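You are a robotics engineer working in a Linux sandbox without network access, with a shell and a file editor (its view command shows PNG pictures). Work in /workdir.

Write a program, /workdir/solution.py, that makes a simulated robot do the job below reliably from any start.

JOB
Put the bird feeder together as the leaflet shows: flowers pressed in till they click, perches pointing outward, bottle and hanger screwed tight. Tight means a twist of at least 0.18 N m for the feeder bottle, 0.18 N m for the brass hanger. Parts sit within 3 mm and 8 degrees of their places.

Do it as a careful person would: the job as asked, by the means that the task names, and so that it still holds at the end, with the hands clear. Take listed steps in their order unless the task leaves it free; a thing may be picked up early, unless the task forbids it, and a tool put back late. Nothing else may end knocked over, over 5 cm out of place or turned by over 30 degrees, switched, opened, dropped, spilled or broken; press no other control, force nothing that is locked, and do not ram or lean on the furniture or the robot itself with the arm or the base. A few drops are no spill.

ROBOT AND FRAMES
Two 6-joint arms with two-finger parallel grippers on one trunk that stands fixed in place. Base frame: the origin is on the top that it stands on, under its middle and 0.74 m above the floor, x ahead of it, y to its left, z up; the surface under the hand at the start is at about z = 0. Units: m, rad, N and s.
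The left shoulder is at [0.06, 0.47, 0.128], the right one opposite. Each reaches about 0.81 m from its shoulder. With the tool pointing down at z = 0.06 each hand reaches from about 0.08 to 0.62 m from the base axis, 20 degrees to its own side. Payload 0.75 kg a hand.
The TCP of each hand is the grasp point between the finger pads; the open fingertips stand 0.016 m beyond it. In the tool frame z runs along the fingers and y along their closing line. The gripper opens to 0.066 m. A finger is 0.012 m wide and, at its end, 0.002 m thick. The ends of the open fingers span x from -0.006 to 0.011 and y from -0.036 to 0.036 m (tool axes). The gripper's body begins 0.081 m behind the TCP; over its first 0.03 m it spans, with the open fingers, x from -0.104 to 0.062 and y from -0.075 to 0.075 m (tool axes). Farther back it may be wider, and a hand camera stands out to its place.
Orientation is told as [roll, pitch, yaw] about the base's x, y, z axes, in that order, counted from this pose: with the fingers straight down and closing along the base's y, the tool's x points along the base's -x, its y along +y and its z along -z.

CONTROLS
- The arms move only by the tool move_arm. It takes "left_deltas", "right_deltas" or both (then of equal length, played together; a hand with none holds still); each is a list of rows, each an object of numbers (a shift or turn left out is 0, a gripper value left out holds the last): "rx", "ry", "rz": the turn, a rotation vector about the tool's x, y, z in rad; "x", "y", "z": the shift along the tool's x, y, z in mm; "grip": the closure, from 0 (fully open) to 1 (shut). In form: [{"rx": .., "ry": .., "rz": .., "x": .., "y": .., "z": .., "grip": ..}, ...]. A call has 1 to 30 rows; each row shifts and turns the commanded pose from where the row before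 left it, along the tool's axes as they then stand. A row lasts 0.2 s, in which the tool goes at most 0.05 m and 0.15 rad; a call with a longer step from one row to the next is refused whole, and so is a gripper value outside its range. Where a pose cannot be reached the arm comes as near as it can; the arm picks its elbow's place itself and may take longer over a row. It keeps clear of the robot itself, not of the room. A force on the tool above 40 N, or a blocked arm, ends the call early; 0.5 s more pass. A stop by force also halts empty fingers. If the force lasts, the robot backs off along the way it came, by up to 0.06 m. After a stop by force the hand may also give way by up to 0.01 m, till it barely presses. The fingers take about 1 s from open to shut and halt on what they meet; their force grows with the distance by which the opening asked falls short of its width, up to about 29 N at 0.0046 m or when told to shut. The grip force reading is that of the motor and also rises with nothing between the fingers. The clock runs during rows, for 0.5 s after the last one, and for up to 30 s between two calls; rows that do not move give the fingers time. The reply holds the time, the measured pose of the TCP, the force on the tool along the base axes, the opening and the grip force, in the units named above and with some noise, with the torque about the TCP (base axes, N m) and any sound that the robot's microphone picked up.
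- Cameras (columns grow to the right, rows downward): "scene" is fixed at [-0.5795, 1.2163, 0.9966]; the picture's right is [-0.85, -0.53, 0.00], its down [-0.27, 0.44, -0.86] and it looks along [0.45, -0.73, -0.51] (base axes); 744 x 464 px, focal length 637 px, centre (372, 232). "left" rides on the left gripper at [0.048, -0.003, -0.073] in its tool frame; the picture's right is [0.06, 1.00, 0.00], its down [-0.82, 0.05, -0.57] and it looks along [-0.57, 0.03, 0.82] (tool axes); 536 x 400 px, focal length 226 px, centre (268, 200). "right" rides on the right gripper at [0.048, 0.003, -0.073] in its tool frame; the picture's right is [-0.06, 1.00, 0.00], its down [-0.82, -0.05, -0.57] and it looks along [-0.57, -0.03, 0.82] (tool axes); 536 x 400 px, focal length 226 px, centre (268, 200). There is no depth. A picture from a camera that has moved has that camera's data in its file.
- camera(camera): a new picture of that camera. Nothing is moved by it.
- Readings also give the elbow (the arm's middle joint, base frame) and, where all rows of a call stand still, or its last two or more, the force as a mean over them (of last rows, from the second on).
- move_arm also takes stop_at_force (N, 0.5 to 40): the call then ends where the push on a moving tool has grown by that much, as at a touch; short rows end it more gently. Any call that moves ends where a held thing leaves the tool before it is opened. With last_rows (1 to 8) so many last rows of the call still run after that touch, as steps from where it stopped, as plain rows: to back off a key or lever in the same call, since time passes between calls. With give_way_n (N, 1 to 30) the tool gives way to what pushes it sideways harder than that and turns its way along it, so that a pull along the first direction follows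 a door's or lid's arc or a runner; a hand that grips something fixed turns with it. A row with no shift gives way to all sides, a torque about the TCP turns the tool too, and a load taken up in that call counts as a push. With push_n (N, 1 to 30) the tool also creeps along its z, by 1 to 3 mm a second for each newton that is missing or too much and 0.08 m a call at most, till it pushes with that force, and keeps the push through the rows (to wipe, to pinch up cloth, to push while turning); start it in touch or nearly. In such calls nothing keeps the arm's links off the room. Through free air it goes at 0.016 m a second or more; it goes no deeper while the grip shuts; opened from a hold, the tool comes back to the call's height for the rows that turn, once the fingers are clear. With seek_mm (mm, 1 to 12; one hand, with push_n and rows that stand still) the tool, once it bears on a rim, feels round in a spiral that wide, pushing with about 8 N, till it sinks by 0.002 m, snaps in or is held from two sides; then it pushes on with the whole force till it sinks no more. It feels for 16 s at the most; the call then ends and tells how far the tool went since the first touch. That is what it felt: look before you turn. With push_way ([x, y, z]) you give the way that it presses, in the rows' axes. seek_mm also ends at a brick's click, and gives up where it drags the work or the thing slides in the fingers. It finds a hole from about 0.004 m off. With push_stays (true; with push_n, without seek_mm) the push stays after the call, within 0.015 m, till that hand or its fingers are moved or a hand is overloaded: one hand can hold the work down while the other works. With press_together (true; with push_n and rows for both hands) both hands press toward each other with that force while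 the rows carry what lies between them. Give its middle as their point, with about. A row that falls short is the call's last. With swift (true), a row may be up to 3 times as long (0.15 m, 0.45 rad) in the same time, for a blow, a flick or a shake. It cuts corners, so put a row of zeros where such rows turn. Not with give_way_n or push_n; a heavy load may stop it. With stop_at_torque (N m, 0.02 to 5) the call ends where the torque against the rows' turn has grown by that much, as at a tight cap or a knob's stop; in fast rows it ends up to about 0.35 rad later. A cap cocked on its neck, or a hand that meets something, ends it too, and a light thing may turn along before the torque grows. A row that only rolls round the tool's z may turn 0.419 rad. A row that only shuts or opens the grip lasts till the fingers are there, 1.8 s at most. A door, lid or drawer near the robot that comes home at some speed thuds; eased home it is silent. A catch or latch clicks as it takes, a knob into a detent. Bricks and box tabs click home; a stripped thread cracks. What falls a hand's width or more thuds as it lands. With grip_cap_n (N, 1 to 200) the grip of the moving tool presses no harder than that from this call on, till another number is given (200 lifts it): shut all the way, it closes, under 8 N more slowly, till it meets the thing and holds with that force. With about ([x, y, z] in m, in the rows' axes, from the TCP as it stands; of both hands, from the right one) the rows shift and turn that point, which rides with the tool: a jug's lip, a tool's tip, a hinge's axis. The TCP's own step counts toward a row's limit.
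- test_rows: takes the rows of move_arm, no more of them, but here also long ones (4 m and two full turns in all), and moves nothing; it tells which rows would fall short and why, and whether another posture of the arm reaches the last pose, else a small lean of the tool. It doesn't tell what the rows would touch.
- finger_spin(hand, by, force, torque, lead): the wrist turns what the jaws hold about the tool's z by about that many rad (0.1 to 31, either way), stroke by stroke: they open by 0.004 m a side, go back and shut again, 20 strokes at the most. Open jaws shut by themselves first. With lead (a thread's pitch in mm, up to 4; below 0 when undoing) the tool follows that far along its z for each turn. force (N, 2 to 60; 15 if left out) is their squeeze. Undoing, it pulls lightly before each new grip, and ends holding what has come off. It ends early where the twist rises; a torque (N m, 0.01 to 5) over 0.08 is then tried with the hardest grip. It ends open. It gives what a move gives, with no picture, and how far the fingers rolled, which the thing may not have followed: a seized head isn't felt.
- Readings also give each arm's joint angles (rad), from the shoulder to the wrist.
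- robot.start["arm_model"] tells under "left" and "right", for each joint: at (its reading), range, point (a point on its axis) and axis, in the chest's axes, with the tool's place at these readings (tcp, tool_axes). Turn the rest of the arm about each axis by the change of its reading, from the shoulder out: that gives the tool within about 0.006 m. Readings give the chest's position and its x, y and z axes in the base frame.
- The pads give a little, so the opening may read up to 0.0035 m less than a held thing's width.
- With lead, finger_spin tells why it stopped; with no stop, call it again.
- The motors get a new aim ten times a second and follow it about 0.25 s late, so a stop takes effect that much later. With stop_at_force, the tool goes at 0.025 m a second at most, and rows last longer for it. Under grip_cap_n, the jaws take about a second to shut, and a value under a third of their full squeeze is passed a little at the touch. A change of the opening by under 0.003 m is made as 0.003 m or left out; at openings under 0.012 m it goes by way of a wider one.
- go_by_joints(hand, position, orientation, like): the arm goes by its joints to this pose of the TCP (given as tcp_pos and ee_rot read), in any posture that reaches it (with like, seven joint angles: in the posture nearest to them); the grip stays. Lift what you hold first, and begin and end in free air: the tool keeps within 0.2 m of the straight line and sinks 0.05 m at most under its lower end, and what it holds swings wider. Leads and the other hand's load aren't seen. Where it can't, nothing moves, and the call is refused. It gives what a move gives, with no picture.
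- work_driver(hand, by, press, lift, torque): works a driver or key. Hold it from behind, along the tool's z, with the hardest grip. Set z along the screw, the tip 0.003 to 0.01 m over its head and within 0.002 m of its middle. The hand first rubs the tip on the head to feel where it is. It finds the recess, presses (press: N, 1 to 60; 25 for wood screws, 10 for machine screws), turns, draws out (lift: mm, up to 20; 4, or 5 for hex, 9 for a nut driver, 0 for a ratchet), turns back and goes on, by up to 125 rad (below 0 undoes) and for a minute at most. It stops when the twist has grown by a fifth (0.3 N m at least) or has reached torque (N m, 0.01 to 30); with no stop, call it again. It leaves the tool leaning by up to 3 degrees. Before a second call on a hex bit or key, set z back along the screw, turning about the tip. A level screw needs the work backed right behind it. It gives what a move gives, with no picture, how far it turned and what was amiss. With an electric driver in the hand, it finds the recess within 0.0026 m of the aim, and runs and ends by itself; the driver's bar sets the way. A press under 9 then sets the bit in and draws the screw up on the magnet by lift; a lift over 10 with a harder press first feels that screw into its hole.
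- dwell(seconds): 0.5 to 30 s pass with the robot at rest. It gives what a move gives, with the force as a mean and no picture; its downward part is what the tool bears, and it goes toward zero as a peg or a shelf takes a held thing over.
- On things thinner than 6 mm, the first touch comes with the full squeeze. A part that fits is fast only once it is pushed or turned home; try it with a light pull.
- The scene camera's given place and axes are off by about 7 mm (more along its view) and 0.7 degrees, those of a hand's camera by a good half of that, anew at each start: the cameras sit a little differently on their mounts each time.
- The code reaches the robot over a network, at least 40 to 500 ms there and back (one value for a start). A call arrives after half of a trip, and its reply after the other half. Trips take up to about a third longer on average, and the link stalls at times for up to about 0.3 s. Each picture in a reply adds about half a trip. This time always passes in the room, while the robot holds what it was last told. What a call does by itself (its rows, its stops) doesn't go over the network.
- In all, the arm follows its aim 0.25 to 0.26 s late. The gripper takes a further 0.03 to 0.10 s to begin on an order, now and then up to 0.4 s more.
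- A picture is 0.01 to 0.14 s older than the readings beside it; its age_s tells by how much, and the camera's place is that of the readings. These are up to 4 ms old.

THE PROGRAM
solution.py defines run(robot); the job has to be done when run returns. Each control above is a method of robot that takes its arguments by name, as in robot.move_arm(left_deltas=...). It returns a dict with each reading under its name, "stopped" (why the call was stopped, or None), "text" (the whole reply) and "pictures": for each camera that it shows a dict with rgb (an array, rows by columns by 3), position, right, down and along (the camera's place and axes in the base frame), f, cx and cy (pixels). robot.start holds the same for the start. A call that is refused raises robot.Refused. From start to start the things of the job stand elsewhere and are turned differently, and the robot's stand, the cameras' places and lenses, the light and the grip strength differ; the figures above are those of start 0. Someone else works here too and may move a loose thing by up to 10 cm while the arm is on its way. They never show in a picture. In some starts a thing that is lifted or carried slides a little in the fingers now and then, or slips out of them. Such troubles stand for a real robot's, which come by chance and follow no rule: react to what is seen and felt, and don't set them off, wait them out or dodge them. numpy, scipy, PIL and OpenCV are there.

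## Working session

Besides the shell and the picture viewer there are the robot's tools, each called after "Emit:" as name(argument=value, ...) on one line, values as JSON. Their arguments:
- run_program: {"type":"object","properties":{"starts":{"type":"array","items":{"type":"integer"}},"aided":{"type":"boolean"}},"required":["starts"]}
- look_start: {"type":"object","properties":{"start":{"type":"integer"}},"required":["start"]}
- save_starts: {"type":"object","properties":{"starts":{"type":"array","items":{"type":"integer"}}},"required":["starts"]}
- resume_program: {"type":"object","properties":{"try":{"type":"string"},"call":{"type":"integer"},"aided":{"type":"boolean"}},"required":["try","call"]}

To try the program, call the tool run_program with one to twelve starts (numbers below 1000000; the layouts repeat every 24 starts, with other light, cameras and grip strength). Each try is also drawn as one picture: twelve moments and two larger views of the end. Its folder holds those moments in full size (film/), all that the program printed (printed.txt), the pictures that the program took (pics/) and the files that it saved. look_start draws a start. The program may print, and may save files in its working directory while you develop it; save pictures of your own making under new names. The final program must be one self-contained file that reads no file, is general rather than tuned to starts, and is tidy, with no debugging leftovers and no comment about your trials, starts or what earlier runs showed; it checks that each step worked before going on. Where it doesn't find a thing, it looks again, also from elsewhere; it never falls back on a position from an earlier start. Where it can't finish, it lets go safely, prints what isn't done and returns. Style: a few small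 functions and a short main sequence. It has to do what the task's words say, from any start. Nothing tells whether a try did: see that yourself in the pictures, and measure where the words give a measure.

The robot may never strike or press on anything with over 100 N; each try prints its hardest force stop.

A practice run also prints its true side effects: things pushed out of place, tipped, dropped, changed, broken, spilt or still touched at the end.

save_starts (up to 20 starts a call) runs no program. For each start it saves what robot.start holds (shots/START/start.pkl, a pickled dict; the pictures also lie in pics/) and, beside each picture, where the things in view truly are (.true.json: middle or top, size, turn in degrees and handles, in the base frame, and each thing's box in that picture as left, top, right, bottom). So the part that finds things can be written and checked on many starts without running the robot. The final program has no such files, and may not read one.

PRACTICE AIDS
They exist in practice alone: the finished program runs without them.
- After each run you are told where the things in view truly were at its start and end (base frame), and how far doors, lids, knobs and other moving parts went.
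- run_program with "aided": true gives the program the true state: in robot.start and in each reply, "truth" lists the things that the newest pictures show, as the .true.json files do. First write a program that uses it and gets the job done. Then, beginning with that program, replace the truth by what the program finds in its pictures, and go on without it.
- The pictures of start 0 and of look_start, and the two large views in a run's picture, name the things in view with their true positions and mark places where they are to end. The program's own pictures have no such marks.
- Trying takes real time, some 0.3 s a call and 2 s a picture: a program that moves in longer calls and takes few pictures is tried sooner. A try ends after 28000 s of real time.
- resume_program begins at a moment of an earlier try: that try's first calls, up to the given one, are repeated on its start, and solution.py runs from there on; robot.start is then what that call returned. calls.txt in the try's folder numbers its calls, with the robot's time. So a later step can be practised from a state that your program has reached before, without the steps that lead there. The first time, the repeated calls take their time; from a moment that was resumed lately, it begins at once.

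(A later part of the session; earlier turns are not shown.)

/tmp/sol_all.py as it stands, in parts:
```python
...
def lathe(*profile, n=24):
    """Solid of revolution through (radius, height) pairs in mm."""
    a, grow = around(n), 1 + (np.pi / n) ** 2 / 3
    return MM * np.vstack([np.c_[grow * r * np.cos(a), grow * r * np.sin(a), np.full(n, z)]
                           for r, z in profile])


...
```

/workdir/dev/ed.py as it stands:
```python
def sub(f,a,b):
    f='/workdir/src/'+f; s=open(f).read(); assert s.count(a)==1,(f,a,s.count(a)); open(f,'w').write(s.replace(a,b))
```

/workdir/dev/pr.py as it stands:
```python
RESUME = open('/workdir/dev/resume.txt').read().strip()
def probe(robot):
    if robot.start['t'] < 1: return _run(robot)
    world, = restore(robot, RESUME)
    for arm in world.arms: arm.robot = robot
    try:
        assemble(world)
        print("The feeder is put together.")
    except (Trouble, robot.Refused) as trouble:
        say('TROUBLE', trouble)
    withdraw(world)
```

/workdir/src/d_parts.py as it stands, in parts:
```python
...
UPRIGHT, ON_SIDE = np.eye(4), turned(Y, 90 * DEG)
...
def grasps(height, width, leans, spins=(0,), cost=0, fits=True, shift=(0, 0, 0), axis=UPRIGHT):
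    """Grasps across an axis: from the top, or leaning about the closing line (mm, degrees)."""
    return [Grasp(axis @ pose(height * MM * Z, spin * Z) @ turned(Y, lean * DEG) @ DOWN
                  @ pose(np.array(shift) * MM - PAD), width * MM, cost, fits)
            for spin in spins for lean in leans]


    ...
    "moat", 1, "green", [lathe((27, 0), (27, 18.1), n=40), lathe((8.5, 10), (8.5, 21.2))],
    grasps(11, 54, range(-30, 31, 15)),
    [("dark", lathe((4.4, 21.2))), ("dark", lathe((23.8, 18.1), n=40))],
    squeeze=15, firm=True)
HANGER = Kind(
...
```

```bash
cd /workdir/dev; (timeout 560 python plantest.py 4 13 15 > /tmp/pt1.txt 2>&1 &) ; timeout 560 python plantest.py 0 5 20 2>&1 | cut -c1-150; sleep 5; cat /tmp/pt1.txt | cut -c1-150
```

```text
== 0 [ 0.389 -0.031  0.024] [ 0.23 -0.01  0.  ] ['flower', 'flower', 'perch']
  flower [215.  57.] t0 left tilt 15 -> 15 0 [115. 115.   0.] t0 cpu 0.8
  flower [249.  -0.] t1 left tilt 14 -> 15 0 [325. 130.   0.] t1 cpu 0.7
  perch [170. -99.] t26 right tilt 11 -> 11 9 [ 162. -160.    2.] t26 cpu 0.6
  dish [389. -31.] t0 right tilt 15 -> 15 10 [230. -10.   0.] t0 cpu 0.1
  flower [115. 115.] t0 left tilt 15 -> 15 2 [205.  33.  26.] t0 cpu 0.2
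  flower [261. 150.] t0 left tilt 0 -> 0 2 [205.  33.  26.] t0 cpu 0.2
  flower [325. 130.] t1 left tilt 15 -> 15 1 [273.  15.  26.] t0 cpu 0.2
  flower [323. 303.] t0 left tilt 15 -> 15 2 [205.  33.  26.] t0 cpu 0.2
  perch [ 145. -170.] t26 right tilt 26 -> 0 3 [160. -50.  11.] t0 cpu 0.1
  perch [ 280. -468.] t26 right tilt 26 -> 0 0 [270. -80.  11.] t0 cpu 0.1
  perch [  69. -258.] t26 right tilt 26 -> 0 3 [160. -50.  11.] t0 cpu 0.1
  perch [ 494. -350.] t26 right tilt 26 -> 0 0 [270. -80.  11.] t0 cpu 0.1
  seal [376. 234.] t1 left tilt 1 -> 0 0 [230. -10.  25.] t0 cpu 0.1
  bottle [409. 362.] t89 left tilt 29 -> 60 None [415. 355.   0.] t0 cpu 2.1
  bottle [415. 355.] t0 left tilt 0 -> 0 0 [230. -10.  40.] t0 cpu 0.1
  moat [400. 118.] t1 left tilt 14 -> 15 0 [230. -10. 159.] t0 cpu 0.1
  hanger [ 488. -236.] t107 right tilt 32 -> 47 None [ 495. -239.    6.] t28 cpu 1.9
  hanger [ 490. -230.] t0 right tilt 0 -> 0 1 [230. -10. 184.] t0 cpu 0.1
== 5 [0.458 0.106 0.023] [0.22 0.06 0.  ] ['flower']
  flower [273. 132.] t0 left tilt 15 -> 15 0 [325. 190.   0.] t0 cpu 0.7
  dish [458. 106.] t0 left tilt 15 -> 15 5 [220.  60.   0.] t0 cpu 0.1
  flower [527. 285.] t0 left tilt 15 -> 15 3 [245. 103.  26.] t0 cpu 0.3
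  flower [325. 190.] t0 left tilt 15 -> 15 3 [245. 103.  26.] t0 cpu 0.3
  flower [187. 354.] t0 left tilt 15 -> 15 3 [245. 103.  26.] t0 cpu 0.3
  flower [111. 216.] t0 left tilt 15 -> 15 0 [177.  85.  26.] t0 cpu 0.3
  perch [461. -74.] t25 right tilt 25 -> 0 2 [290.  20.  11.] t0 cpu 0.1
  perch [ 202. -316.] t26 right tilt 4 -> 30 0 [150. 100.  11.] t0 cpu 2.6
  perch [ 205. -152.] t91 right tilt 40 -> 59 None [ 195. -292.    1.] t26 cpu 2.6
  perch [ 205. -275.] t26 right tilt 26 -> 0 2 [290.  20.  11.] t0 cpu 0.1
  perch [ 554. -239.] t26 right tilt 26 -> 0 2 [290.  20.  11.] t0 cpu 0.1
  seal [413. 331.] t1 left tilt 1 -> 0 0 [220.  60.  25.] t0 cpu 0.1
  bottle [465. 492.] t90 left tilt 30 -> 60 None [460. 490.   0.] t0 cpu 2.7
  bottle [460. 490.] t0 left tilt 0 -> 0 0 [220.  60.  40.] t0 cpu 0.1
  moat [224. 522.] t1 left tilt 16 -> 15 0 [220.  60. 159.] t0 cpu 0.1
  hanger [ 334. -382.] t109 right tilt 44 -> 37 None [100. 179.   6.] t28 cpu 2.5
  hanger [100. 190.] t0 left tilt 0 -> 0 0 [220.  60. 184.] t0 cpu 0.1
== 20 [ 0.483 -0.003  0.024] [ 0.23 -0.05  0.  ] ['flower']
  flower [ 292. -112.] t0 right tilt 15 -> 15 0 [ 235. -215.    0.] t0 cpu 0.8
  dish [483.  -3.] t0 right tilt 45 -> 45 5 [230. -50.   0.] t0 cpu 0.2
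  flower [304.  76.] t0 left tilt 15 -> 15 3 [255.  -7.  26.] t0 cpu 0.3
  flower [ 235. -215.] t0 right tilt 15 -> 15 1 [205. -93.  26.] t0 cpu 0.3
  flower [183. 198.] t0 left tilt 15 -> 15 3 [255.  -7.  26.] t0 cpu 0.3
  perch [ 155. -336.] t26 right tilt 4 -> 30 2 [300. -90.  11.] t0 cpu 2.8
  perch [182.  91.] t26 left tilt 26 -> 0 0 [160. -10.  11.] t0 cpu 0.1
  there is no way to move the perch [ 356. -298.   12.] t166 inf 0.13997758464981153
  perch [ 230. -292.] t26 right tilt 26 -> 0 2 [300. -90.  11.] t0 cpu 0.1
  seal [420. 181.] t0 left tilt 0 -> 0 0 [230. -50.  25.] t0 cpu 0.1
  bottle [463. 317.] t89 left tilt 39 -> 50 None [ 115. -215.    0.] t0 cpu 2.8
  bottle [ 115. -215.] t0 right tilt 0 -> 0 0 [230. -50.  40.] t0 cpu 0.1
  moat [289. 484.] t1 left tilt 15 -> 15 0 [230. -50. 159.] t0 cpu 0.1
  hanger [ 346. -420.] t108 right tilt 33 -> 47 None [ 349. -430.    6.] t28 cpu 2.6
  hanger [ 340. -425.] t0 right tilt 0 -> 0 0 [230. -50. 184.] t0 cpu 0.1
```

```bash
cd /workdir/dev; cat /tmp/pt1.txt | cut -c1-150; python - <<'E'
from ed import sub
sub('d_parts.py','''    grasps(11, 54, range(-30, 31, 15)),
    [("dark", lathe((4.4, 21.2))), ("dark", lathe((23.8, 18.1), n=40))],
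    squeeze=15, firm=True)''','''    grasps(11, 54, range(-30, 31, 15)) + grasps(11, 54, (-60, -45, 45, 60), fits=False),
    [("dark", lathe((4.4, 21.2))), ("dark", lathe((23.8, 18.1), n=40))],
    [UPRIGHT, ON_SIDE], squeeze=15, firm=True)''')
E
cd ..; ./mk.sh dev/pr.py
```

```text
(no output)
```

```bash
sleep 20; cat /tmp/pt1.txt | cut -c1-150; ps aux | grep plantest | head
```

```text
== 4 [ 0.311 -0.005  0.022] [ 0.23 -0.01  0.  ] []
  dish [311.  -5.] t0 right tilt 15 -> 15 8 [230. -10.   0.] t0 cpu 0.2
  flower [485. 156.] t1 left tilt 15 -> 15 2 [255.  33.  26.] t0 cpu 0.4
  flower [469. 245.] t0 left tilt 15 -> 15 2 [255.  33.  26.] t0 cpu 0.3
  flower [440. 192.] t180 left tilt 45 -> 50 None [439. 179.  13.] t85 cpu 4.8
  flower [445. 190.] t0 left tilt 15 -> 15 2 [255.  33.  26.] t0 cpu 0.4
  flower [539. 377.] t180 left tilt 45 -> 50 None [496. 381.  13.] t85 cpu 4.6
  flower [490. 370.] t0 left tilt 15 -> 15 2 [255.  33.  26.] t0 cpu 0.3
  perch [ 444. -410.] t26 right tilt 26 -> 0 1 [300. -50.  11.] t0 cpu 0.1
  perch [ 341. -332.] t90 right tilt 48 -> 51 None [ 323. -375.    1.] t26 cpu 3.1
  perch [ 340. -365.] t26 right tilt 26 -> 0 1 [300. -50.  11.] t0 cpu 0.1
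  perch [ 273. -146.] t90 right tilt 20 -> 20 None [ 342. -133.    8.] t90 cpu 3.2
  perch [ 355. -140.] t90 right tilt 45 -> 45 1 [300. -50.  11.] t0 cpu 0.1
  perch [ 140. -280.] t90 right tilt 20 -> 20 None [ 130. -305.    8.] t90 cpu 3.2
  perch [ 115. -305.] t90 right tilt 45 -> 45 1 [300. -50.  11.] t0 cpu 0.1
  seal [192. 244.] t1 left tilt 1 -> 0 0 [230. -10.  25.] t0 cpu 0.2
  bottle [261. 458.] t91 left tilt 34 -> 60 None [265. 460.   0.] t0 cpu 3.1
  bottle [265. 460.] t0 left tilt 0 -> 0 0 [230. -10.  39.] t0 cpu 0.1
  moat [ 88. 276.] t1 left tilt 14 -> 15 0 [230. -10. 159.] t0 cpu 0.1
  hanger [ 202. -447.] t108 right tilt 27 -> 27 None [ 295. -478.   17.] t108 cpu 2.9
  hanger [ 295. -500.] t108 right tilt 33 -> 47 None [ 306. -500.    6.] t28 cpu 3.0
  hanger [ 295. -500.] t0 right tilt 0 -> 0 2 [230. -10. 184.] t0 cpu 0.1
== 13 [ 0.333 -0.093  0.025] [ 0.26 -0.04  0.  ] []
  dish [333. -93.] t0 right tilt 15 -> 15 2 [260. -40.   0.] t0 cpu 0.2
  flower [ 499. -163.] t0 right tilt 15 -> 15 3 [303. -65.  26.] t0 cpu 0.3
  flower [217. 139.] t0 left tilt 15 -> 15 0 [285.   3.  26.] t0 cpu 0.3
  flower [266. 195.] t180 left tilt 45 -> 50 None [261. 196.  13.] t85 cpu 4.8
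  flower [250. 190.] t0 left tilt 15 -> 15 0 [285.   3.  26.] t0 cpu 0.4
  flower [117. 291.] t0 left tilt 15 -> 15 1 [217. -15.  26.] t0 cpu 0.3
  perch [ 154. -135.] t26 right tilt 26 -> 0 1 [190.   0.  11.] t0 cpu 0.1
  perch [ 164. -332.] t27 right tilt 12 -> 15 3 [330. -80.  11.] t0 cpu 0.1
  perch [ 205. -470.] t26 right tilt 4 -> 30 3 [330. -80.  11.] t0 cpu 3.4
  perch [ 533. -293.] t26 right tilt 19 -> 19 None [ 500. -273.    1.] t26 cpu 3.4
  perch [ 490. -290.] t26 right tilt 26 -> 0 3 [330. -80.  11.] t0 cpu 0.1
  seal [374. 321.] t1 left tilt 1 -> 0 0 [260. -40.  25.] t0 cpu 0.1
  bottle [553. 191.] t89 left tilt 29 -> 60 None [ 430. -110.    0.] t0 cpu 3.4
  bottle [ 430. -110.] t0 right tilt 0 -> 0 0 [260. -40.  40.] t0 cpu 0.1
  moat [110.  74.] t1 right tilt 16 -> 15 0 [260. -40. 159.] t0 cpu 0.1
  hanger [ 408. -460.] t108 right tilt 43 -> 37 None [ 420. -461.    6.] t28 cpu 2.1
  hanger [ 415. -470.] t0 right tilt 0 -> 0 8 [260. -40. 184.] t0 cpu 0.1
== 15 [ 0.401 -0.003  0.024] [ 0.23 -0.01  0.  ] []
  dish [401.  -3.] t0 right tilt 15 -> 15 10 [230. -10.   0.] t0 cpu 0.2
  flower [446. 182.] t57 left tilt 17 -> 45 None [445. 145.   0.] t0 cpu 3.9
  flower [445. 145.] t0 left tilt 15 -> 15 1 [273.  15.  26.] t0 cpu 0.3
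  flower [386. 132.] t0 left tilt 15 -> 15 1 [273.  15.  26.] t0 cpu 0.3
  flower [149. 189.] t0 left tilt 15 -> 15 2 [205.  33.  26.] t0 cpu 0.3
  flower [427. 278.] t0 left tilt 15 -> 15 1 [273.  15.  26.] t0 cpu 0.3
  perch [ 525. -140.] t27 right tilt 4 -> 30 0 [270. -80.  11.] t0 cpu 2.8
  perch [ 142. -147.] t26 right tilt 26 -> 0 3 [160. -50.  11.] t0 cpu 0.1
  perch [ 107. -246.] t26 right tilt 26 -> 0 3 [160. -50.  11.] t0 cpu 0.1
  perch [ 179. -298.] t26 right tilt 26 -> 0 0 [270. -80.  11.] t0 cpu 0.1
  seal [427. 215.] t2 left tilt 2 -> 0 0 [230. -10.  25.] t0 cpu 0.1
  bottle [452. 394.] t90 left tilt 30 -> 60 None [445. 400.   0.] t0 cpu 2.9
  bottle [445. 400.] t0 left tilt 0 -> 0 0 [230. -10.  40.] t0 cpu 0.1
  moat [516. 172.] t1 left tilt 14 -> 15 0 [230. -10. 159.] t0 cpu 0.1
  hanger [ 252. -441.] t108 right tilt 27 -> 27 None [ 250. -462.   17.] t108 cpu 2.2
  hanger [ 250. -440.] t108 right tilt 33 -> 47 None [ 261. -440.    6.] t28 cpu 2.3
  hanger [ 250. -440.] t0 right tilt 0 -> 0 1 [230. -10. 184.] t0 cpu 0.1
agent     4064  0.0  0.0   4320  2680 ?        S    21:15   0:00 grep plantest
```

Emit:
run_program(starts=[65,52,44], aided=true)

```text
start 65: the program ran to its end; ended at 1411 s after 729 calls; force stops 0; side effects: none; picture: runs/024_start65/film.png
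truly, at the start (base frame, m): feeder dish middle [0.354, 0.014, 0.022], turned -163.0 degrees; black perch middle [0.491, -0.233, 0.008], turned 168.0 degrees; black perch middle [0.367, -0.406, 0.008], turned 172.0 degrees; black perch middle [0.194, 0.077, 0.008], turned 107.0 degrees; black perch middle [0.109, -0.135, 0.008], turned 95.0 degrees; white seal middle [0.418, 0.357, 0.005], turned -96.0 degrees; green ant moat middle [0.191, 0.432, 0.011], turned -16.0 degrees; yellow flower middle [0.393, 0.158, 0.013], turned 12.0 degrees; yellow flower middle [0.504, -0.063, 0.013], turned -9.0 degrees; yellow flower middle [0.222, 0.362, 0.013], turned 110.0 degrees; yellow flower middle [0.498, 0.242, 0.013], turned -55.0 degrees; feeder bottle middle [0.531, 0.365, 0.029], turned -71.0 degrees; brass hanger middle [0.099, -0.038, 0.009], turned -83.0 degrees; perch holder middle [0.33, -0.235, 0.009], turned -90.0 degrees; flower holder middle [0.28, 0.21, 0.008], turned -90.0 degrees
truly, at the end (base frame, m): feeder dish middle [0.242, 0.029, 0.022], turned 176.0 degrees; black perch middle [0.337, 0.022, 0.025], turned -5.0 degrees; black perch middle [0.235, -0.066, 0.025], turned -94.0 degrees; black perch middle [0.249, 0.124, 0.025], turned 87.0 degrees; black perch middle [0.147, 0.036, 0.025], turned 177.0 degrees; white seal middle [0.242, 0.029, 0.028], turned -153.0 degrees; green ant moat middle [0.242, 0.03, 0.169], turned 56.0 degrees; yellow flower middle [0.292, 0.026, 0.039], turned 111.0 degrees; yellow flower middle [0.192, 0.033, 0.039], turned -120.0 degrees; yellow flower middle [0.246, 0.079, 0.039], turned 46.0 degrees; yellow flower middle [0.238, -0.02, 0.039], turned 45.0 degrees; feeder bottle middle [0.242, 0.029, 0.111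], turned -165.0 degrees; brass hanger middle [0.242, 0.029, 0.203], turned 54.0 degrees; perch holder middle [0.33, -0.235, 0.009], turned -90.0 degrees; flower holder middle [0.28, 0.21, 0.008], turned -90.0 degrees
Setback: the dish slipped out of the fingers
Setback: the dish is not where it was
Setback: the dish is not where it was
The feeder is put together.
calls 729 pics 124 t 1410.9 cpu 144 MB 301

start 52: the program ran to its end; ended at 1424 s after 707 calls; force stops 0; side effects: none; picture: runs/024_start52/film.png
truly, at the start (base frame, m): feeder dish middle [0.308, -0.006, 0.022], turned -20.0 degrees; black perch middle [0.442, -0.406, 0.008], turned 131.0 degrees; black perch middle [0.486, -0.184, 0.008], turned -87.0 degrees; black perch middle [0.14, -0.278, 0.023], turned 37.0 degrees; black perch middle [0.343, -0.337, 0.015], turned -179.0 degrees; white seal middle [0.191, 0.234, 0.005], turned -76.0 degrees; green ant moat middle [0.079, 0.281, 0.011], turned -44.0 degrees; yellow flower middle [0.435, 0.194, 0.013], turned 156.0 degrees; yellow flower middle [0.474, 0.148, 0.013], turned 33.0 degrees; yellow flower middle [0.468, 0.239, 0.013], turned 49.0 degrees; yellow flower middle [0.527, 0.361, 0.013], turned -152.0 degrees; feeder bottle middle [0.259, 0.447, 0.029], turned 41.0 degrees; brass hanger middle [0.203, -0.434, 0.009], turned 11.0 degrees; perch holder middle [0.247, -0.254, 0.009], turned -66.0 degrees; flower holder middle [0.359, 0.264, 0.008], turned -114.0 degrees; leaflet middle [0.712, 0.075, 0.133], turned -98.0 degrees
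truly, at the end (base frame, m): feeder dish middle [0.228, -0.021, 0.022], turned 144.0 degrees; black perch middle [0.283, 0.057, 0.025], turned 54.0 degrees; black perch middle [0.151, 0.034, 0.025], turned 146.0 degrees; black perch middle [0.305, -0.076, 0.025], turned -36.0 degrees; black perch middle [0.173, -0.098, 0.025], turned -125.0 degrees; white seal middle [0.228, -0.02, 0.028], turned -34.0 degrees; green ant moat middle [0.228, -0.02, 0.169], turned -171.0 degrees; yellow flower middle [0.257, 0.02, 0.039], turned -139.0 degrees; yellow flower middle [0.199, -0.061, 0.039], turned -9.0 degrees; yellow flower middle [0.187, 0.009, 0.039], turned 29.0 degrees; yellow flower middle [0.268, -0.05, 0.039], turned -114.0 degrees; feeder bottle middle [0.228, -0.021, 0.111], turned -56.0 degrees; brass hanger middle [0.203, -0.434, 0.009], turned 11.0 degrees; flower holder middle [0.359, 0.264, 0.008], turned -114.0 degrees; perch holder middle [0.247, -0.254, 0.009], turned -66.0 degrees
Setback: the perch is not where it was
Setback: the right arm is blocked on its way
Setback: the hanger was not gripped as meant
Setback: the hanger was not gripped as meant
Setback: the right arm is blocked on its way
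Setback: the hanger was not gripped as meant
Setback: the right arm is blocked on its way
Setback: the hanger was not gripped as meant
Setback: the right arm is blocked on its way
Stopped, as there were too many setbacks: 1 x hanger not fitted.
calls 707 pics 129 t 1424.3 cpu 170 MB 305

start 44: the program ran to its end; ended at 621 s after 293 calls; force stops 0; side effects: none; picture: runs/024_start44/film.png
truly, at the start (base frame, m): feeder dish middle [0.48, -0.007, 0.022], turned -51.0 degrees; black perch middle [0.348, -0.298, 0.019], turned 79.0 degrees; black perch middle [0.182, 0.092, 0.008], turned 131.0 degrees; black perch middle [0.15, -0.335, 0.008], turned -91.0 degrees; black perch middle [0.225, -0.292, 0.008], turned -78.0 degrees; white seal middle [0.421, 0.179, 0.005], turned -109.0 degrees; green ant moat middle [0.291, 0.482, 0.011], turned -49.0 degrees; yellow flower middle [0.301, 0.077, 0.013], turned 169.0 degrees; yellow flower middle [0.289, -0.113, 0.013], turned 136.0 degrees; yellow flower middle [0.183, 0.197, 0.013], turned -86.0 degrees; yellow flower middle [0.424, 0.184, 0.009], turned 34.0 degrees; feeder bottle middle [0.463, 0.313, 0.029], turned 15.0 degrees; brass hanger middle [0.341, -0.421, 0.009], turned 3.0 degrees; flower holder middle [0.28, 0.21, 0.008], turned -90.0 degrees; perch holder middle [0.368, -0.229, 0.009], turned -86.0 degrees
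truly, at the end (base frame, m): feeder dish middle [0.232, -0.05, 0.022], turned 61.0 degrees; black perch middle [0.348, -0.298, 0.019], turned 79.0 degrees; black perch middle [0.182, 0.092, 0.008], turned 131.0 degrees; black perch middle [0.225, -0.292, 0.008], turned -78.0 degrees; white seal middle [0.421, 0.179, 0.005], turned -109.0 degrees; green ant moat middle [0.291, 0.482, 0.011], turned -49.0 degrees; yellow flower middle [0.256, -0.007, 0.039], turned 22.0 degrees; yellow flower middle [0.207, -0.094, 0.039], turned 158.0 degrees; yellow flower middle [0.188, -0.026, 0.039], turned 48.0 degrees; yellow flower middle [0.424, 0.184, 0.009], turned 34.0 degrees; feeder bottle middle [0.463, 0.313, 0.029], turned 15.0 degrees; brass hanger middle [0.341, -0.421, 0.009], turned 3.0 degrees; perch holder middle [0.368, -0.229, 0.009], turned -86.0 degrees; flower holder middle [0.28, 0.21, 0.008], turned -90.0 degrees
Stopped, as no flower is to be found: 1 x flower not fitted, 4 x perch not fitted, 1 x seal not fitted, 1 x bottle not fitted, 1 x moat not fitted, 1 x hanger not fitted.
calls 293 pics 90 t 620.5 cpu 96 MB 252
```

```bash
cd /workdir; grep -v "held\|dish \[" runs/024_start65/out.txt | cut -c1-170 | grep -v "stroke\|regrip"
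```

```text
#56 site [250.  20.   0.] ['perch']
#58 plan perch [194.58  78.72   7.82] 27 left tilts 18 18 0 [120.65 126.18   1.84]
#66 pick perch left miss [-0.89 -0.24  0.11] q 0.69 open 0.0149 25.1
#66 close 0 0
#71 put [-0.34 -0.11 -1.03] [-0.2, 1.5, 0.8]
#73 site [250.  20.   0.] []
#84 pick dish left miss [-0.43  0.19 -0.02] q 0.84 open 0.0313 25.1
#84 close 0 0
#86 SETBACK the dish slipped out of the fingers
#90 site [250.  20.   0.] []
#99 pick dish left miss [ 0.02  0.88 -0.77] q 0.86 open 0.0313 24.6
#99 close 0 0
#104 put [ 0.39 -0.34 -0.27] [-4.0, 9.9, -2.1]
#106 site [250.  20.   0.] []
#109 CHECKPOINT flower0 109
#111 plan flower [221.59 361.53  12.86] 0 left tilts 15 15 1 [225.21  63.8   26.39]
#117 pick flower left miss [-0.81  0.17 -1.26] q 0.6 open 0.0264 25.0
#117 close 0 0
#123 lined [-0.09  0.39  0.16]
#133 lower [1.52 0.63 2.94] [1.5, -0.6, 17.2] 0
#134    TEXT move_arm heard: snap
#134 bear 16 [ 1.19  0.61 -0.89] [-2.6, 5.4, 18.2]
#138 in place flower [ 0.2  -0.04  0.78] [0.02 0.14 0.36] 0.58 51 colour 0.93 dish 0.79
#138 CHECKPOINT flower1 138
#142 plan flower [392.71 157.59  13.08] 0 left tilts 15 15 0 [293.58  44.71  26.87]
#149 pick flower left miss [-0.66 -0.38 -1.23] q 0.57 open 0.0264 25.1
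#149 close 0 0
#154 lined [-0.18  0.24 -0.16]
#162 lower [-1.46 -0.35  5.42] [-1.0, 2.2, 14.9] 0
#163    TEXT move_arm heard: snap
#163 bear 16 [ 1.91  0.77 -0.91] [5.7, -10.1, 14.5]
#167 in place flower [ 0.17 -0.1   0.97] [ 0.1   0.12 -0.28] 0.58 51 colour 0.94 dish 0.74
#167 CHECKPOINT flower2 167
#170 plan flower [497.57 242.52  13.15] 0 left tilts 15 15 1 [275.45 -21.58  26.46]
#177 pick flower left miss [-1.55 -0.46 -0.94] q 0.56 open 0.0267 25.4
#177 close 0 0
#182 lined [-0.09  0.16  0.12]
#189 lower [-1.3   0.51  5.54] [0.3, -1.9, 11.3] 0
#190    TEXT move_arm heard: snap
#190 bear 16 [1.78 0.06 0.09] [3.5, -4.4, 13.3]
#194 in place flower [ 1.19 -0.04  1.17] [0.05 0.97 0.1 ] 0.57 52 colour 0.88 dish 0.68
#194 CHECKPOINT flower3 194
#200 plan flower [505.1  -63.32  12.83] 0 right tilts 15 15 0 [206.6   -4.44  26.6 ]
#210 pick flower right miss [-0.51  0.44 -0.42] q 0.62 open 0.0267 25.3
#210 close 0 0
#216 lined [-0.58 -0.22 -0.51]
#220 lower [-0.05 -0.28  7.27] [1.7, 10.1, 12.0] 0
#227    TEXT move_arm heard: snap
#227 lower [-0.83  0.45  0.34] [-0.8, 4.7, 12.7] 0.004
#231 in place flower [-0.28  0.01  0.39] [0.04 0.35 0.03] 0.64 55 colour 0.92 dish 0.67
#231 CHECKPOINT perch0 231
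#234 plan perch [ 109.38 -133.43    7.37] 26 right tilts 26 1 2 [180.41 -19.41   9.99]
#241 pick perch right miss [-1.43 -0.02 -0.26] q 0.68 open 0.0149 25.2
#241 close 0 0
#248 lined [ 0.03  0.22 -0.29]
#257 lower [0.05 0.16 0.38] [0.1, 3.7, 9.0] 0
#259 over [-0.44  0.89  0.43] [ 0.74 -0.42  0.48]
#262 in place perch [-0.49  0.5   0.57] [-0.28 -0.75  0.49] 0.69 82 colour 0.77 dish 0.69
#262 CHECKPOINT perch1 262
#268 plan perch [114.49 144.56   8.28] 26 left tilts 26 0 1 [209.04  91.19  10.3 ]
#274 pick perch left miss [-0.12 -0.52 -0.58] q 0.68 open 0.0149 25.2
#274 close 0 0
#278 lined [0.14 0.63 0.65]
#288 lower [-1.03  0.13  0.7 ] [1.3, -1.3, 7.2] 0
#290 over [-1.09  0.27  2.34] [-0.24  0.18  0.09]
#293 in place perch [-0.39  0.34 -0.46] [-0.29  0.68  0.33] 0.76 127 colour 0.84 dish 0.63
#293 CHECKPOINT perch2 293
#297 plan perch [ 366.33 -404.84    8.83] 25 right tilts 25 0 1 [290.96 -48.66  10.2 ]
#304 pick perch right miss [ 0.57 -0.79 -0.78] q 0.72 open 0.0149 24.8
#304 close 0 0
#309 lined [-0.57 -0.53 -0.85]
#315 lower [-1.33  0.62  9.83] [3.2, 6.2, 13.7] 0
#317 lower [-0.45 -0.5   0.58] [-1.0, -1.7, 4.9] 0.004
#319 over [-0.61  0.59  1.57] [ 0.25 -0.83 -0.62]
#322 in place perch [-0.25  0.34 -0.97] [-0.32  1.17 -0.13] 0.61 70 colour 0.66 dish 0.61
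#322 CHECKPOINT perch3 322
#325 plan perch [ 490.81 -232.73    9.01] 25 right tilts 10 15 0 [316.66  64.02  11.36]
#332 pick perch right miss [ 0.45  0.79 -0.01] q 0.67 open 0.0149 24.8
#332 close 0 0
#340 lined [-0.14 -0.32  0.55]
#349 lower [ 1.   -0.54  0.95] [3.9, 11.0, 8.4] 0
#351 SETBACK the dish is not where it was
#356 put [-0.32 -0.11 -0.4 ] [1.8, 1.2, 0.4]
#368 plan perch [ 491.95 -232.63    9.49] 25 right tilts 10 15 0 [316.8   62.26  10.72]
#374 pick perch right miss [ 1.01  0.01 -0.15] q 0.67 open 0.0149 24.7
#374 close 0 0
#382 lined [-0.28  0.41  0.69]
#391 lower [0.96 0.47 0.38] [2.9, 7.7, 8.0] 0
#393 SETBACK the dish is not where it was
#398 put [ 0.28  0.38 -0.85] [2.1, 0.8, 1.2]
#409 plan perch [ 493.27 -232.95    9.32] 26 right tilts 11 15 0 [317.57  63.5   11.01]
#416 pick perch right miss [ 0.15 -0.67  0.71] q 0.67 open 0.0149 25.1
#416 close 0 0
#422 lined [-0.54 -0.41 -1.02]
#430 lower [ 0.26 -0.27  0.58] [2.4, 8.3, 8.5] 0
#432 over [ 0.04 -0.55  2.05] [-0.71  0.31 -1.06]
#435 in place perch [-0.12  0.51 -0.16] [ 0.07  1.53 -1.36] 0.66 73 colour 0.55 dish 0.6
#438 in place perch [-0.13  0.02 -0.04] [-0.15  0.61  0.34] 0.7 74 colour 0.76 dish 0.72
#438 in place perch [-0.08 -0.3   0.37] [ 0.09 -0.05  0.48] 0.23 8 colour 0.29 dish 0.72
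#440 in place perch [ 0.35 -0.03 -1.89] [-0.54  0.92 -0.14] 0.79 83 colour 0.82 dish 0.73
#440 in place perch [-0.01  0.21 -0.38] [0.11 0.67 0.57] 0.68 55 colour 0.63 dish 0.72
#440 in place perch [-0.05  0.2  -0.47] [ 0.02  1.01 -1.38] 0.72 68 colour 0.62 dish 0.72
#440 CHECKPOINT seal0 440
#444 plan seal [417.6  357.38   7.48] 0 left tilts 0 0 0 [251.07  21.11  24.06]
#450 pick seal left miss [ 0.29 -0.1  -1.11] q 0.79 open 0.0468 4.8
#450 close 0 0
#454 lined [-0.66  0.19  0.21]
#466 lower [-0.85  0.54  0.96] [0.8, -1.6, 8.1] 0
#468 over [-0.97  0.1   1.04] [0.04 0.   0.16]
#471 in place seal [-0.92  0.2   0.78] [ 0.25 -1.41 -0.72] 0.46 98 colour 0.67 dish 0.59
#471 CHECKPOINT bottle0 471
#474 plan bottle [529.59 365.46  30.12] 91 left tilts 31 60 None [490. 370.   0.]
#479 pick bottle left miss [0.7  0.36 0.67] q 0.6 open 0.057 24.9
#479 close 0 0
#485 put [ 1.45 -0.63  1.02] [8.6, 3.0, 3.9]
#489 plan bottle [490.52 371.35  77.45] 0 left tilts 0 0 0 [250.5   20.59  39.15]
#495 pick bottle left miss [-0.58  0.01 -0.86] q 0.63 open 0.0564 24.7
#495 close 0 0
#501 lined [-1.02 -0.22  0.14]
#505 lower [-2.53 -0.63  9.06] [3.2, -6.9, 13.3] 0
#506 borne [250.43  19.94 152.71] q5 -2.811 F [3.1, -6.4, 16.2] twist 0.007 open 0.0564 24.4 brace [0.2, 1.1, -0.8]
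#508 first turn [249.72  20.27 149.44] q5 2.797 F [3.0, -6.1, 14.9] twist 0.045 open 0.0564 24.9 brace [0.2, 0.3, 0.0]
#509 over [-1.64 -1.53  6.14] [-0.28  0.22 40.66]
#513 in place bottle [-0.72 -1.1  -0.33] [-0.51  0.39  1.21] 0.5 125 colour 0.97 dish 0.57
#557 in place perch [-0.03  0.31 -0.94] [-0.21  0.51  2.05] 0.67 46 colour 0.64 dish 0.61
#557 in place perch [-0.24 -0.14 -0.45] [0.25 0.37 1.45] 0.51 31 colour 0.73 dish 0.61
#557 in place perch [-0.13  0.31 -0.98] [0.05 0.5  0.28] 0.65 55 colour 0.66 dish 0.61
#557 in place perch [0.33 0.35 1.52] [-0.1   0.05  1.22] 0.52 26 colour 0.71 dish 0.61
#557 CHECKPOINT moat0 557
#560 plan moat [190.33 431.41  11.16] 0 left tilts 15 15 0 [249.94  21.58 158.33]
#566 pick moat left miss [-0.73  0.04 -1.52] q 0.88 open 0.0521 14.4
#566 close 24 0
#571 lined [-0.19  0.29 -0.74]
#587 lower [-0.15  0.47  0.18] [-6.9, 14.9, -5.2] 0
#589 over [-0.05  0.15 -0.08] [ 0.33 -0.57 -0.12]
#592 in place moat [ 0.17  0.05 -0.17] [ 0.17 -0.72 -0.13] 0.82 222 colour 0.9 dish 0.76
#592 CHECKPOINT hanger0 592
#595 plan hanger [100.99 -39.04   8.27] 108 right tilts 1 0 None [ 77.87 -80.    16.98]
#604 pick hanger right miss [ 0.07  1.09 -0.13] q 0.66 open 0.0251 25.0
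#604 close 1 0
#610 put [ 2.55 -2.09  0.8 ] [-1.0, -2.0, -2.5]
#617 plan hanger [101.45 -78.74   8.4 ] 108 right tilts 43 37 None [110.92 -80.     6.14]
#625 pick hanger right miss [ 0.79 -1.24 -0.83] q 0.52 open 0.0248 25.6
#625 close 0 0
#631 put [-0.72  0.21 -2.08] [-0.7, -0.3, -1.8]
#640 plan hanger [114.7  -79.14  22.66] 1 left tilts 1 0 0 [250.28  22.07 183.65]
#648 pick hanger left miss [ 0.   -0.51 -0.39] q 0.6 open 0.0248 25.1
#648 close 0 0
#656 lined [-0.3   0.15 -1.03]
#658 lower [-0.62 -0.04 13.27] [6.3, -13.7, 4.6] 0
#659 borne [250.49  22.16 205.81] q5 -2.872 F [-1.6, 4.2, 4.9] twist -0.006 open 0.0248 24.6 brace [0.4, -0.2, 0.0]
#661 first turn [249.3   22.04 200.8 ] q5 2.799 F [-6.4, 13.7, -2.8] twist 0.081 open 0.0251 25.2 brace [-0.8, -0.1, -0.1]
#662 over [0.4  0.35 3.55] [-0.34  1.63 36.76]
#666 in place hanger [ 0.45 -0.08 -0.61] [ 0.43  1.29 -0.31] 0.51 50 colour 0.85 dish 0.62
#727 in place perch [0.14 0.38 0.01] [-0.31  0.35  1.38] 0.64 27 colour 0.72 dish 0.59
#727 in place perch [-0.15  0.37  0.09] [-0.27  0.36  0.8 ] 0.57 40 colour 0.81 dish 0.59
#727 in place perch [ 0.32  0.29 -0.85] [0.05 0.7  0.63] 0.48 24 colour 0.76 dish 0.59
#727 in place perch [-0.14  0.12 -1.22] [0.15 0.21 0.32] 0.44 17 colour 0.68 dish 0.59
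```

```bash
cd /workdir; grep -v "held\| dish \[" runs/024_start52/out.txt | cut -c1-190 | grep -v "stroke\|regrip"
```

```text
#56 site [230. -10.   0.] []
#65 pick dish right miss [-0.4   0.86  0.34] q 0.87 open 0.0313 33.5
#65 close 0 0
#71 put [-1.45  1.9  -0.06] [-1.0, 0.3, -0.1]
#73 site [230. -10.   0.] []
#77 CHECKPOINT flower0 77
#81 plan flower [438.11 193.84  13.02] 180 left tilts 45 50 None [335.78 136.23  12.53]
#90 pick flower left miss [-1.53 -0.36 -0.28] q 0.57 open 0.0265 33.1
#90 close 0 0
#96 put [ 0.9   0.42 -0.3 ] [4.3, -4.6, 0.5]
#101 plan flower [338.24 135.23   9.67] 57 left tilts 42 15 2 [257.34  32.9   26.26]
#109 pick flower left miss [ 0.4  -1.11 -0.8 ] q 0.67 open 0.0262 33.2
#109 close 0 0
#114 lined [-0.13 -0.18 -0.65]
#122    TEXT move_arm heard: snap
#123 lower [ 0.88 -0.13 -0.2 ] [4.5, -7.2, 14.6] 0
#127 in place flower [-0.05  0.06  0.35] [-0.02  0.02  0.21] 0.64 58 colour 0.92 dish 0.84
#127 CHECKPOINT flower1 127
#131 plan flower [526.42 356.09  10.18] 57 left tilts 42 15 1 [275.55 -36.7   26.88]
#138 pick flower left miss [-1.1  -0.76  0.04] q 0.65 open 0.0262 33.1
#138 close 0 0
#145 lined [ 0.94 -0.28 -1.33]
#149 lower [2.01 0.28 7.99] [3.9, -7.2, 13.5] 0
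#152 lower [4.57 0.41 5.76] [0.9, -3.1, 11.0] 0.004
#153    TEXT move_arm heard: snap
#153 bear 16 [1.1  0.54 0.09] [7.9, -17.5, 17.0]
#157 in place flower [-0.87 -0.17  0.47] [-0.29 -1.18  0.18] 0.66 58 colour 0.9 dish 0.71
#157 CHECKPOINT flower2 157
#160 plan flower [471.49 238.04  12.94] 0 left tilts 15 15 1 [191.56  14.4   26.79]
#171 pick flower left miss [ 0.01 -0.14  3.36] q 0.59 open 0.0262 32.7
#171 close 0 0
#175 lined [0.02 0.14 1.08]
#185 lower [ 0.4  -0.03  4.17] [1.7, -4.0, 17.0] 0
#186    TEXT move_arm heard: snap
#186 bear 16 [ 0.48 -0.1   0.18] [1.4, -4.3, 20.6]
#190 in place flower [-0.13 -0.09  0.61] [ 0.07 -0.07 -0.17] 0.61 54 colour 0.93 dish 0.74
#190 CHECKPOINT flower3 190
#194 plan flower [477.17 148.    12.97] 0 left tilts 15 15 0 [208.16 -55.37  26.57]
#201 pick flower left miss [ 1.2  -1.15  0.64] q 0.62 open 0.0265 33.7
#201 close 0 0
#207 lined [ 0.33 -0.04 -0.66]
#212 lower [-0.44 -0.47  7.27] [-0.7, 3.1, 7.9] 0
#215 lower [-2.7  -1.38  5.69] [2.4, -3.6, 11.5] 0.004
#216    TEXT move_arm heard: snap
#216 bear 16 [-0.74 -1.23  0.94] [4.0, -12.4, 21.2]
#220 in place flower [ 0.79 -0.07  0.38] [0.08 0.68 0.  ] 0.61 55 colour 0.89 dish 0.71
#220 CHECKPOINT perch0 220
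#223 plan perch [ 142.83 -278.03   22.66] 90 right tilts 20 20 None [ 129.6 -290.     7.7]
#226 SETBACK the perch is not where it was
#231 plan perch [  81.05 -213.98   22.2 ] 90 right tilts 45 45 1 [302.87 -53.68  11.25]
#238 pick perch right miss [-0.7   0.56 -0.49] q 0.81 open 0.0147 32.6
#238 close 0 0
#242 lined [0.63 0.22 0.96]
#249 lower [ 0.06 -0.01  9.75] [2.5, -0.4, 10.6] 0
#251 lower [ 1.28  0.01 -0.24] [2.7, 0.8, 7.2] 0.004
#253 over [-0.38 -0.61  0.16] [ 0.24 -0.55 -5.07]
#256 in place perch [-0.37 -0.25 -0.72] [ 0.89  0.07 -4.  ] 0.69 88 colour 0.77 dish 0.61
#256 CHECKPOINT perch1 256
#259 plan perch [ 489.86 -184.57    8.42] 25 right tilts 25 1 2 [158.27  12.78   9.71]
#265 pick perch right miss [ 0.9   1.27 -0.57] q 0.75 open 0.0147 32.9
#265 close 0 0
#273 lined [-0.7   0.08 -0.45]
#283 lower [-0.07  0.02  0.83] [0.3, 4.2, 10.3] 0
#285 over [-1.33 -0.04  1.32] [-0.4   0.02  0.79]
#288 in place perch [-0.53 -0.19  0.52] [-0.01  0.09  0.63] 0.72 90 colour 0.79 dish 0.69
#288 CHECKPOINT perch2 288
#292 plan perch [ 444.74 -406.11    8.59] 25 right tilts 10 15 1 [265.59  52.97  10.88]
#298 pick perch right miss [ 0.82 -0.15 -0.69] q 0.68 open 0.0147 32.7
#298 close 0 0
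#305 lined [-0.19  0.56 -1.19]
#314 lower [-0.28  0.31  0.49] [-2.2, -5.9, 4.4] 0
#316 over [-0.63  1.6   0.67] [0.2  0.13 3.49]
#319 in place perch [-0.37 -0.21  0.26] [ 0.02  1.71 -0.56] 0.66 77 colour 0.58 dish 0.65
#319 CHECKPOINT perch3 319
#322 plan perch [ 346.3  -337.51   15.23] 90 right tilts 49 51 None [ 386.97 -359.8     1.49]
#332 pick perch right miss [ 0.32 -0.89 -1.15] q 0.71 open 0.0147 33.1
#332 close 0 0
#337 put [-1.73 -3.09  0.51] [-1.5, -1.7, 4.2]
#343 plan perch [ 372.49 -345.79    8.59] 25 right tilts 25 0 0 [197.42 -93.9   11.07]
#350 pick perch right miss [-1.58  1.14 -0.59] q 0.76 open 0.0147 33.5
#350 close 0 0
#356 lined [0.8  0.36 0.99]
#366 lower [-0.33 -0.28  0.74] [0.5, 3.2, 6.2] 0
#368 over [1.1  0.4  1.19] [-0.13 -0.26  0.13]
#371 in place perch [ 0.49  0.35 -1.03] [-0.19  0.5   0.26] 0.78 131 colour 0.86 dish 0.51
#374 in place perch [-0.01 -0.46  0.26] [ 0.5   0.04 -3.51] 0.75 61 colour 0.6 dish 0.75
#374 in place perch [-0.22 -0.07  0.58] [ 0.13 -0.11  0.84] 0.45 22 colour 0.54 dish 0.75
#374 in place perch [-0.15 -0.54 -0.22] [ 0.55  1.09 -0.23] 0.72 78 colour 0.72 dish 0.75
#374 in place perch [-0.11  0.09 -0.01] [ 0.08 -0.03  0.56] 0.38 12 colour 0.3 dish 0.75
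#376 in place perch [ 0.39  0.23 -1.55] [-0.41  0.53  0.21] 0.8 81 colour 0.84 dish 0.66
#376 CHECKPOINT seal0 376
#380 plan seal [193.83 233.12   6.42] 0 left tilts 0 0 0 [231.36 -19.88  24.88]
#387 pick seal left miss [-1.32 -0.7  -0.22] q 0.76 open 0.0462 4.0
#387 close 0 0
#396 lined [-0.12  0.53 -0.81]
#408 lower [-0.64 -0.    0.5 ] [-0.8, 4.9, 5.5] 0
#410 over [-0.22 -0.15  0.43] [-0.07 -0.72 -0.69]
#413 in place seal [-0.31 -0.12  0.4 ] [ 0.19 -0.25 -1.16] 0.47 103 colour 0.68 dish 0.6
#413 CHECKPOINT bottle0 413
#417 plan bottle [261.08 446.42  28.94] 90 left tilts 34 60 None [265. 445.   0.]
#423 pick bottle left miss [-1.09 -1.37 -0.99] q 0.62 open 0.0561 32.2
#423 close 0 0
#428 put [1.51 0.29 0.55] [5.0, 3.1, 7.0]
#432 plan bottle [265.35 446.96  77.03] 0 left tilts 0 1 0 [231.36 -20.67  39.47]
#439 pick bottle left miss [ 0.21  0.64 -0.19] q 0.69 open 0.0561 32.8
#439 close 0 0
#447 lined [-0.85 -1.55 -1.05]
#451 lower [-2.26 -2.92  9.76] [4.2, -15.0, 5.9] 0
#452 borne [232.78 -19.12 153.03] q5 -2.79 F [-3.2, 7.2, 7.6] twist 0.001 open 0.0561 32.9 brace [-0.1, 0.3, 0.3]
#454 first turn [232.01 -19.77 149.31] q5 2.794 F [-2.1, 8.3, 5.3] twist 0.036 open 0.0561 32.7 brace [-0.1, -0.4, -0.1]
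#455 over [-2.13 -0.79  7.07] [-0.36  0.11 38.68]
#459 in place bottle [ 0.11  0.86 -0.  ] [ 0.39 -0.06  0.49] 0.51 127 colour 0.97 dish 0.59
#510 in place perch [-0.02 -0.02 -1.14] [-0.1   0.73 -0.11] 0.7 61 colour 0.77 dish 0.64
#510 in place perch [ 0. -0.  0.] [0. 0. 0.] 0.0 0 colour 0 dish 0.64
#512 in place perch [-0.37  0.17 -1.39] [0.48 0.05 1.21] 0.8 83 colour 0.81 dish 0.63
#512 in place perch [ 0.04  0.33 -1.42] [-0.49  1.48  0.01] 0.7 73 colour 0.68 dish 0.63
#512 in place perch [ 0.33 -0.17 -0.91] [0.33 1.61 1.28] 0.72 55 colour 0.73 dish 0.63
#512 CHECKPOINT moat0 512
#515 plan moat [ 81.7  279.18  10.85] 0 left tilts 15 15 0 [231.37 -21.22 159.25]
#522 pick moat left miss [-1.39  0.82 -1.28] q 0.95 open 0.0527 16.1
#522 close 0 0
#527 lined [ 0.17 -0.26  0.6 ]
#530 lower [-0.27 -0.01 32.72] [5.5, -19.5, 6.5] 0
#534 lower [-0.72  0.16 28.36] [5.5, -20.1, 7.0] 0.004
#544 lower [-0.12 -0.14 10.14] [2.7, -11.6, 6.9] 0.006
#546 over [ 0.28  0.26 11.67] [0.27 0.24 0.26]
#552 lined [ 0.18  0.27 -0.32]
#569 lower [-0.23  0.42  0.77] [4.4, -17.1, 12.3] 0
#571 over [0.11 0.49 0.6 ] [-0.24  0.19  0.11]
#574 in place moat [ 0.08 -0.01  0.03] [-0.09 -0.36  0.16] 0.82 236 colour 0.91 dish 0.73
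#574 CHECKPOINT hanger0 574
#579 plan hanger [ 206.48 -433.87    8.44] 108 right tilts 43 37 None [ 295.   -489.08    6.14]
#581    TEXT move_arm right hand out of reach, approached as far as the arm can: row 14 (row 14: the arm would meet the robot's body; short by 0.02 m and 0.017 rad)
#583    TEXT move_arm right hand out of reach, approached as far as the arm can: row 2 (row 2: the arm would meet the robot's body; short by 0.003 m and 0.0 rad)
#585    TEXT move_arm right hand out of reach, approached as far as the arm can: row 2 (row 2: the arm would meet the robot's body; short by 0.005 m and 0.0 rad)
#585 SETBACK the right arm is blocked on its way
#614 plan hanger [ 205.89 -434.69    8.67] 109 right tilts 44 37 None [ 295.   -489.08    6.14]
#618    TEXT move_arm right hand out of reach, approached as far as the arm can: row 2 (row 2: the arm would meet the robot's body; short by 0.005 m and 0.0 rad)
#618 pick hanger right miss [  0.18   2.21 -36.65] q 0.75 open 0.038 0.0
#619 SETBACK the hanger was not gripped as meant
#626 plan hanger [ 206.45 -434.29    9.05] 109 right tilts 44 37 None [ 295.   -489.08    6.14]
#630    TEXT move_arm right hand out of reach, approached as far as the arm can: row 2 (row 2: the arm would meet the robot's body; short by 0.005 m and 0.0 rad)
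#630 pick hanger right miss [  1.15   2.84 -40.15] q 0.76 open 0.038 0.0
#631 SETBACK the hanger was not gripped as meant
#640 plan hanger [ 206.03 -433.34    8.21] 109 right tilts 44 37 None [ 295.   -489.08    6.14]
#642    TEXT move_arm right hand out of reach, approached as far as the arm can: row 8 (row 8: the arm would meet the robot's body; short by 0.003 m and 0.07 rad)
#644    TEXT move_arm right hand out of reach, approached as far as the arm can: row 2 (row 2: the arm would meet the robot's body; short by 0.003 m and 0.0 rad)
#646    TEXT move_arm right hand out of reach, approached as far as the arm can: row 2 (row 2: the arm would meet the robot's body; short by 0.003 m and 0.0 rad)
#646 SETBACK the right arm is blocked on its way
#655 plan hanger [ 206.28 -434.43    9.07] 108 right tilts 33 47 None [ 305.92 -500.      6.14]
#659    TEXT move_arm right hand out of reach, approached as far as the arm can: row 3 (row 3: the arm would meet the robot's body; short by 0.007 m and 0.0 rad)
#659 pick hanger right miss [  2.89  -4.86 -33.54] q 0.67 open 0.038 0.0
#660 SETBACK the hanger was not gripped as meant
#669 plan hanger [ 206.23 -434.86    9.06] 108 right tilts 33 47 None [ 305.92 -500.      6.14]
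#671    TEXT move_arm right hand out of reach, approached as far as the arm can: row 30 (row 30: the arm would meet the robot's body; short by 0.005 m and 0.0 rad)
#673    TEXT move_arm right hand out of reach, approached as far as the arm can: row 7 (row 7: the arm would meet the robot's body; short by 0.012 m and 0.0 rad)
#675    TEXT move_arm right hand out of reach, approached as far as the arm can: row 7 (row 7: the arm would meet the robot's body; short by 0.009 m and 0.0 rad)
#675 SETBACK the right arm is blocked on its way
#682 plan hanger [ 206.91 -434.38    8.92] 109 right tilts 34 47 None [ 305.92 -500.      6.14]
#687    TEXT move_arm right hand out of reach, approached as far as the arm can: row 2 (row 2: the arm would meet the robot's body; short by 0.004 m and 0.0 rad)
#687 pick hanger right miss [  2.06  -3.78 -33.78] q 0.68 open 0.038 0.2
#688 SETBACK the hanger was not gripped as meant
#697 plan hanger [ 206.34 -434.14    9.23] 108 right tilts 33 47 None [ 305.92 -500.      6.14]
#699    TEXT move_arm right hand out of reach, approached as far as the arm can: row 27 (row 27: the arm would meet the robot's body; short by 0.009 m and 0.0 rad)
#701    TEXT move_arm right hand out of reach, approached as far as the arm can: row 7 (row 7: the arm would meet the robot's body; short by 0.009 m and 0.0 rad)
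#703    TEXT move_arm right hand out of reach, approached as far as the arm can: row 7 (row 7: the arm would meet the robot's body; short by 0.008 m and 0.0 rad)
#703 SETBACK the right arm is blocked on its way
#703 TROUBLE there were too many setbacks
```

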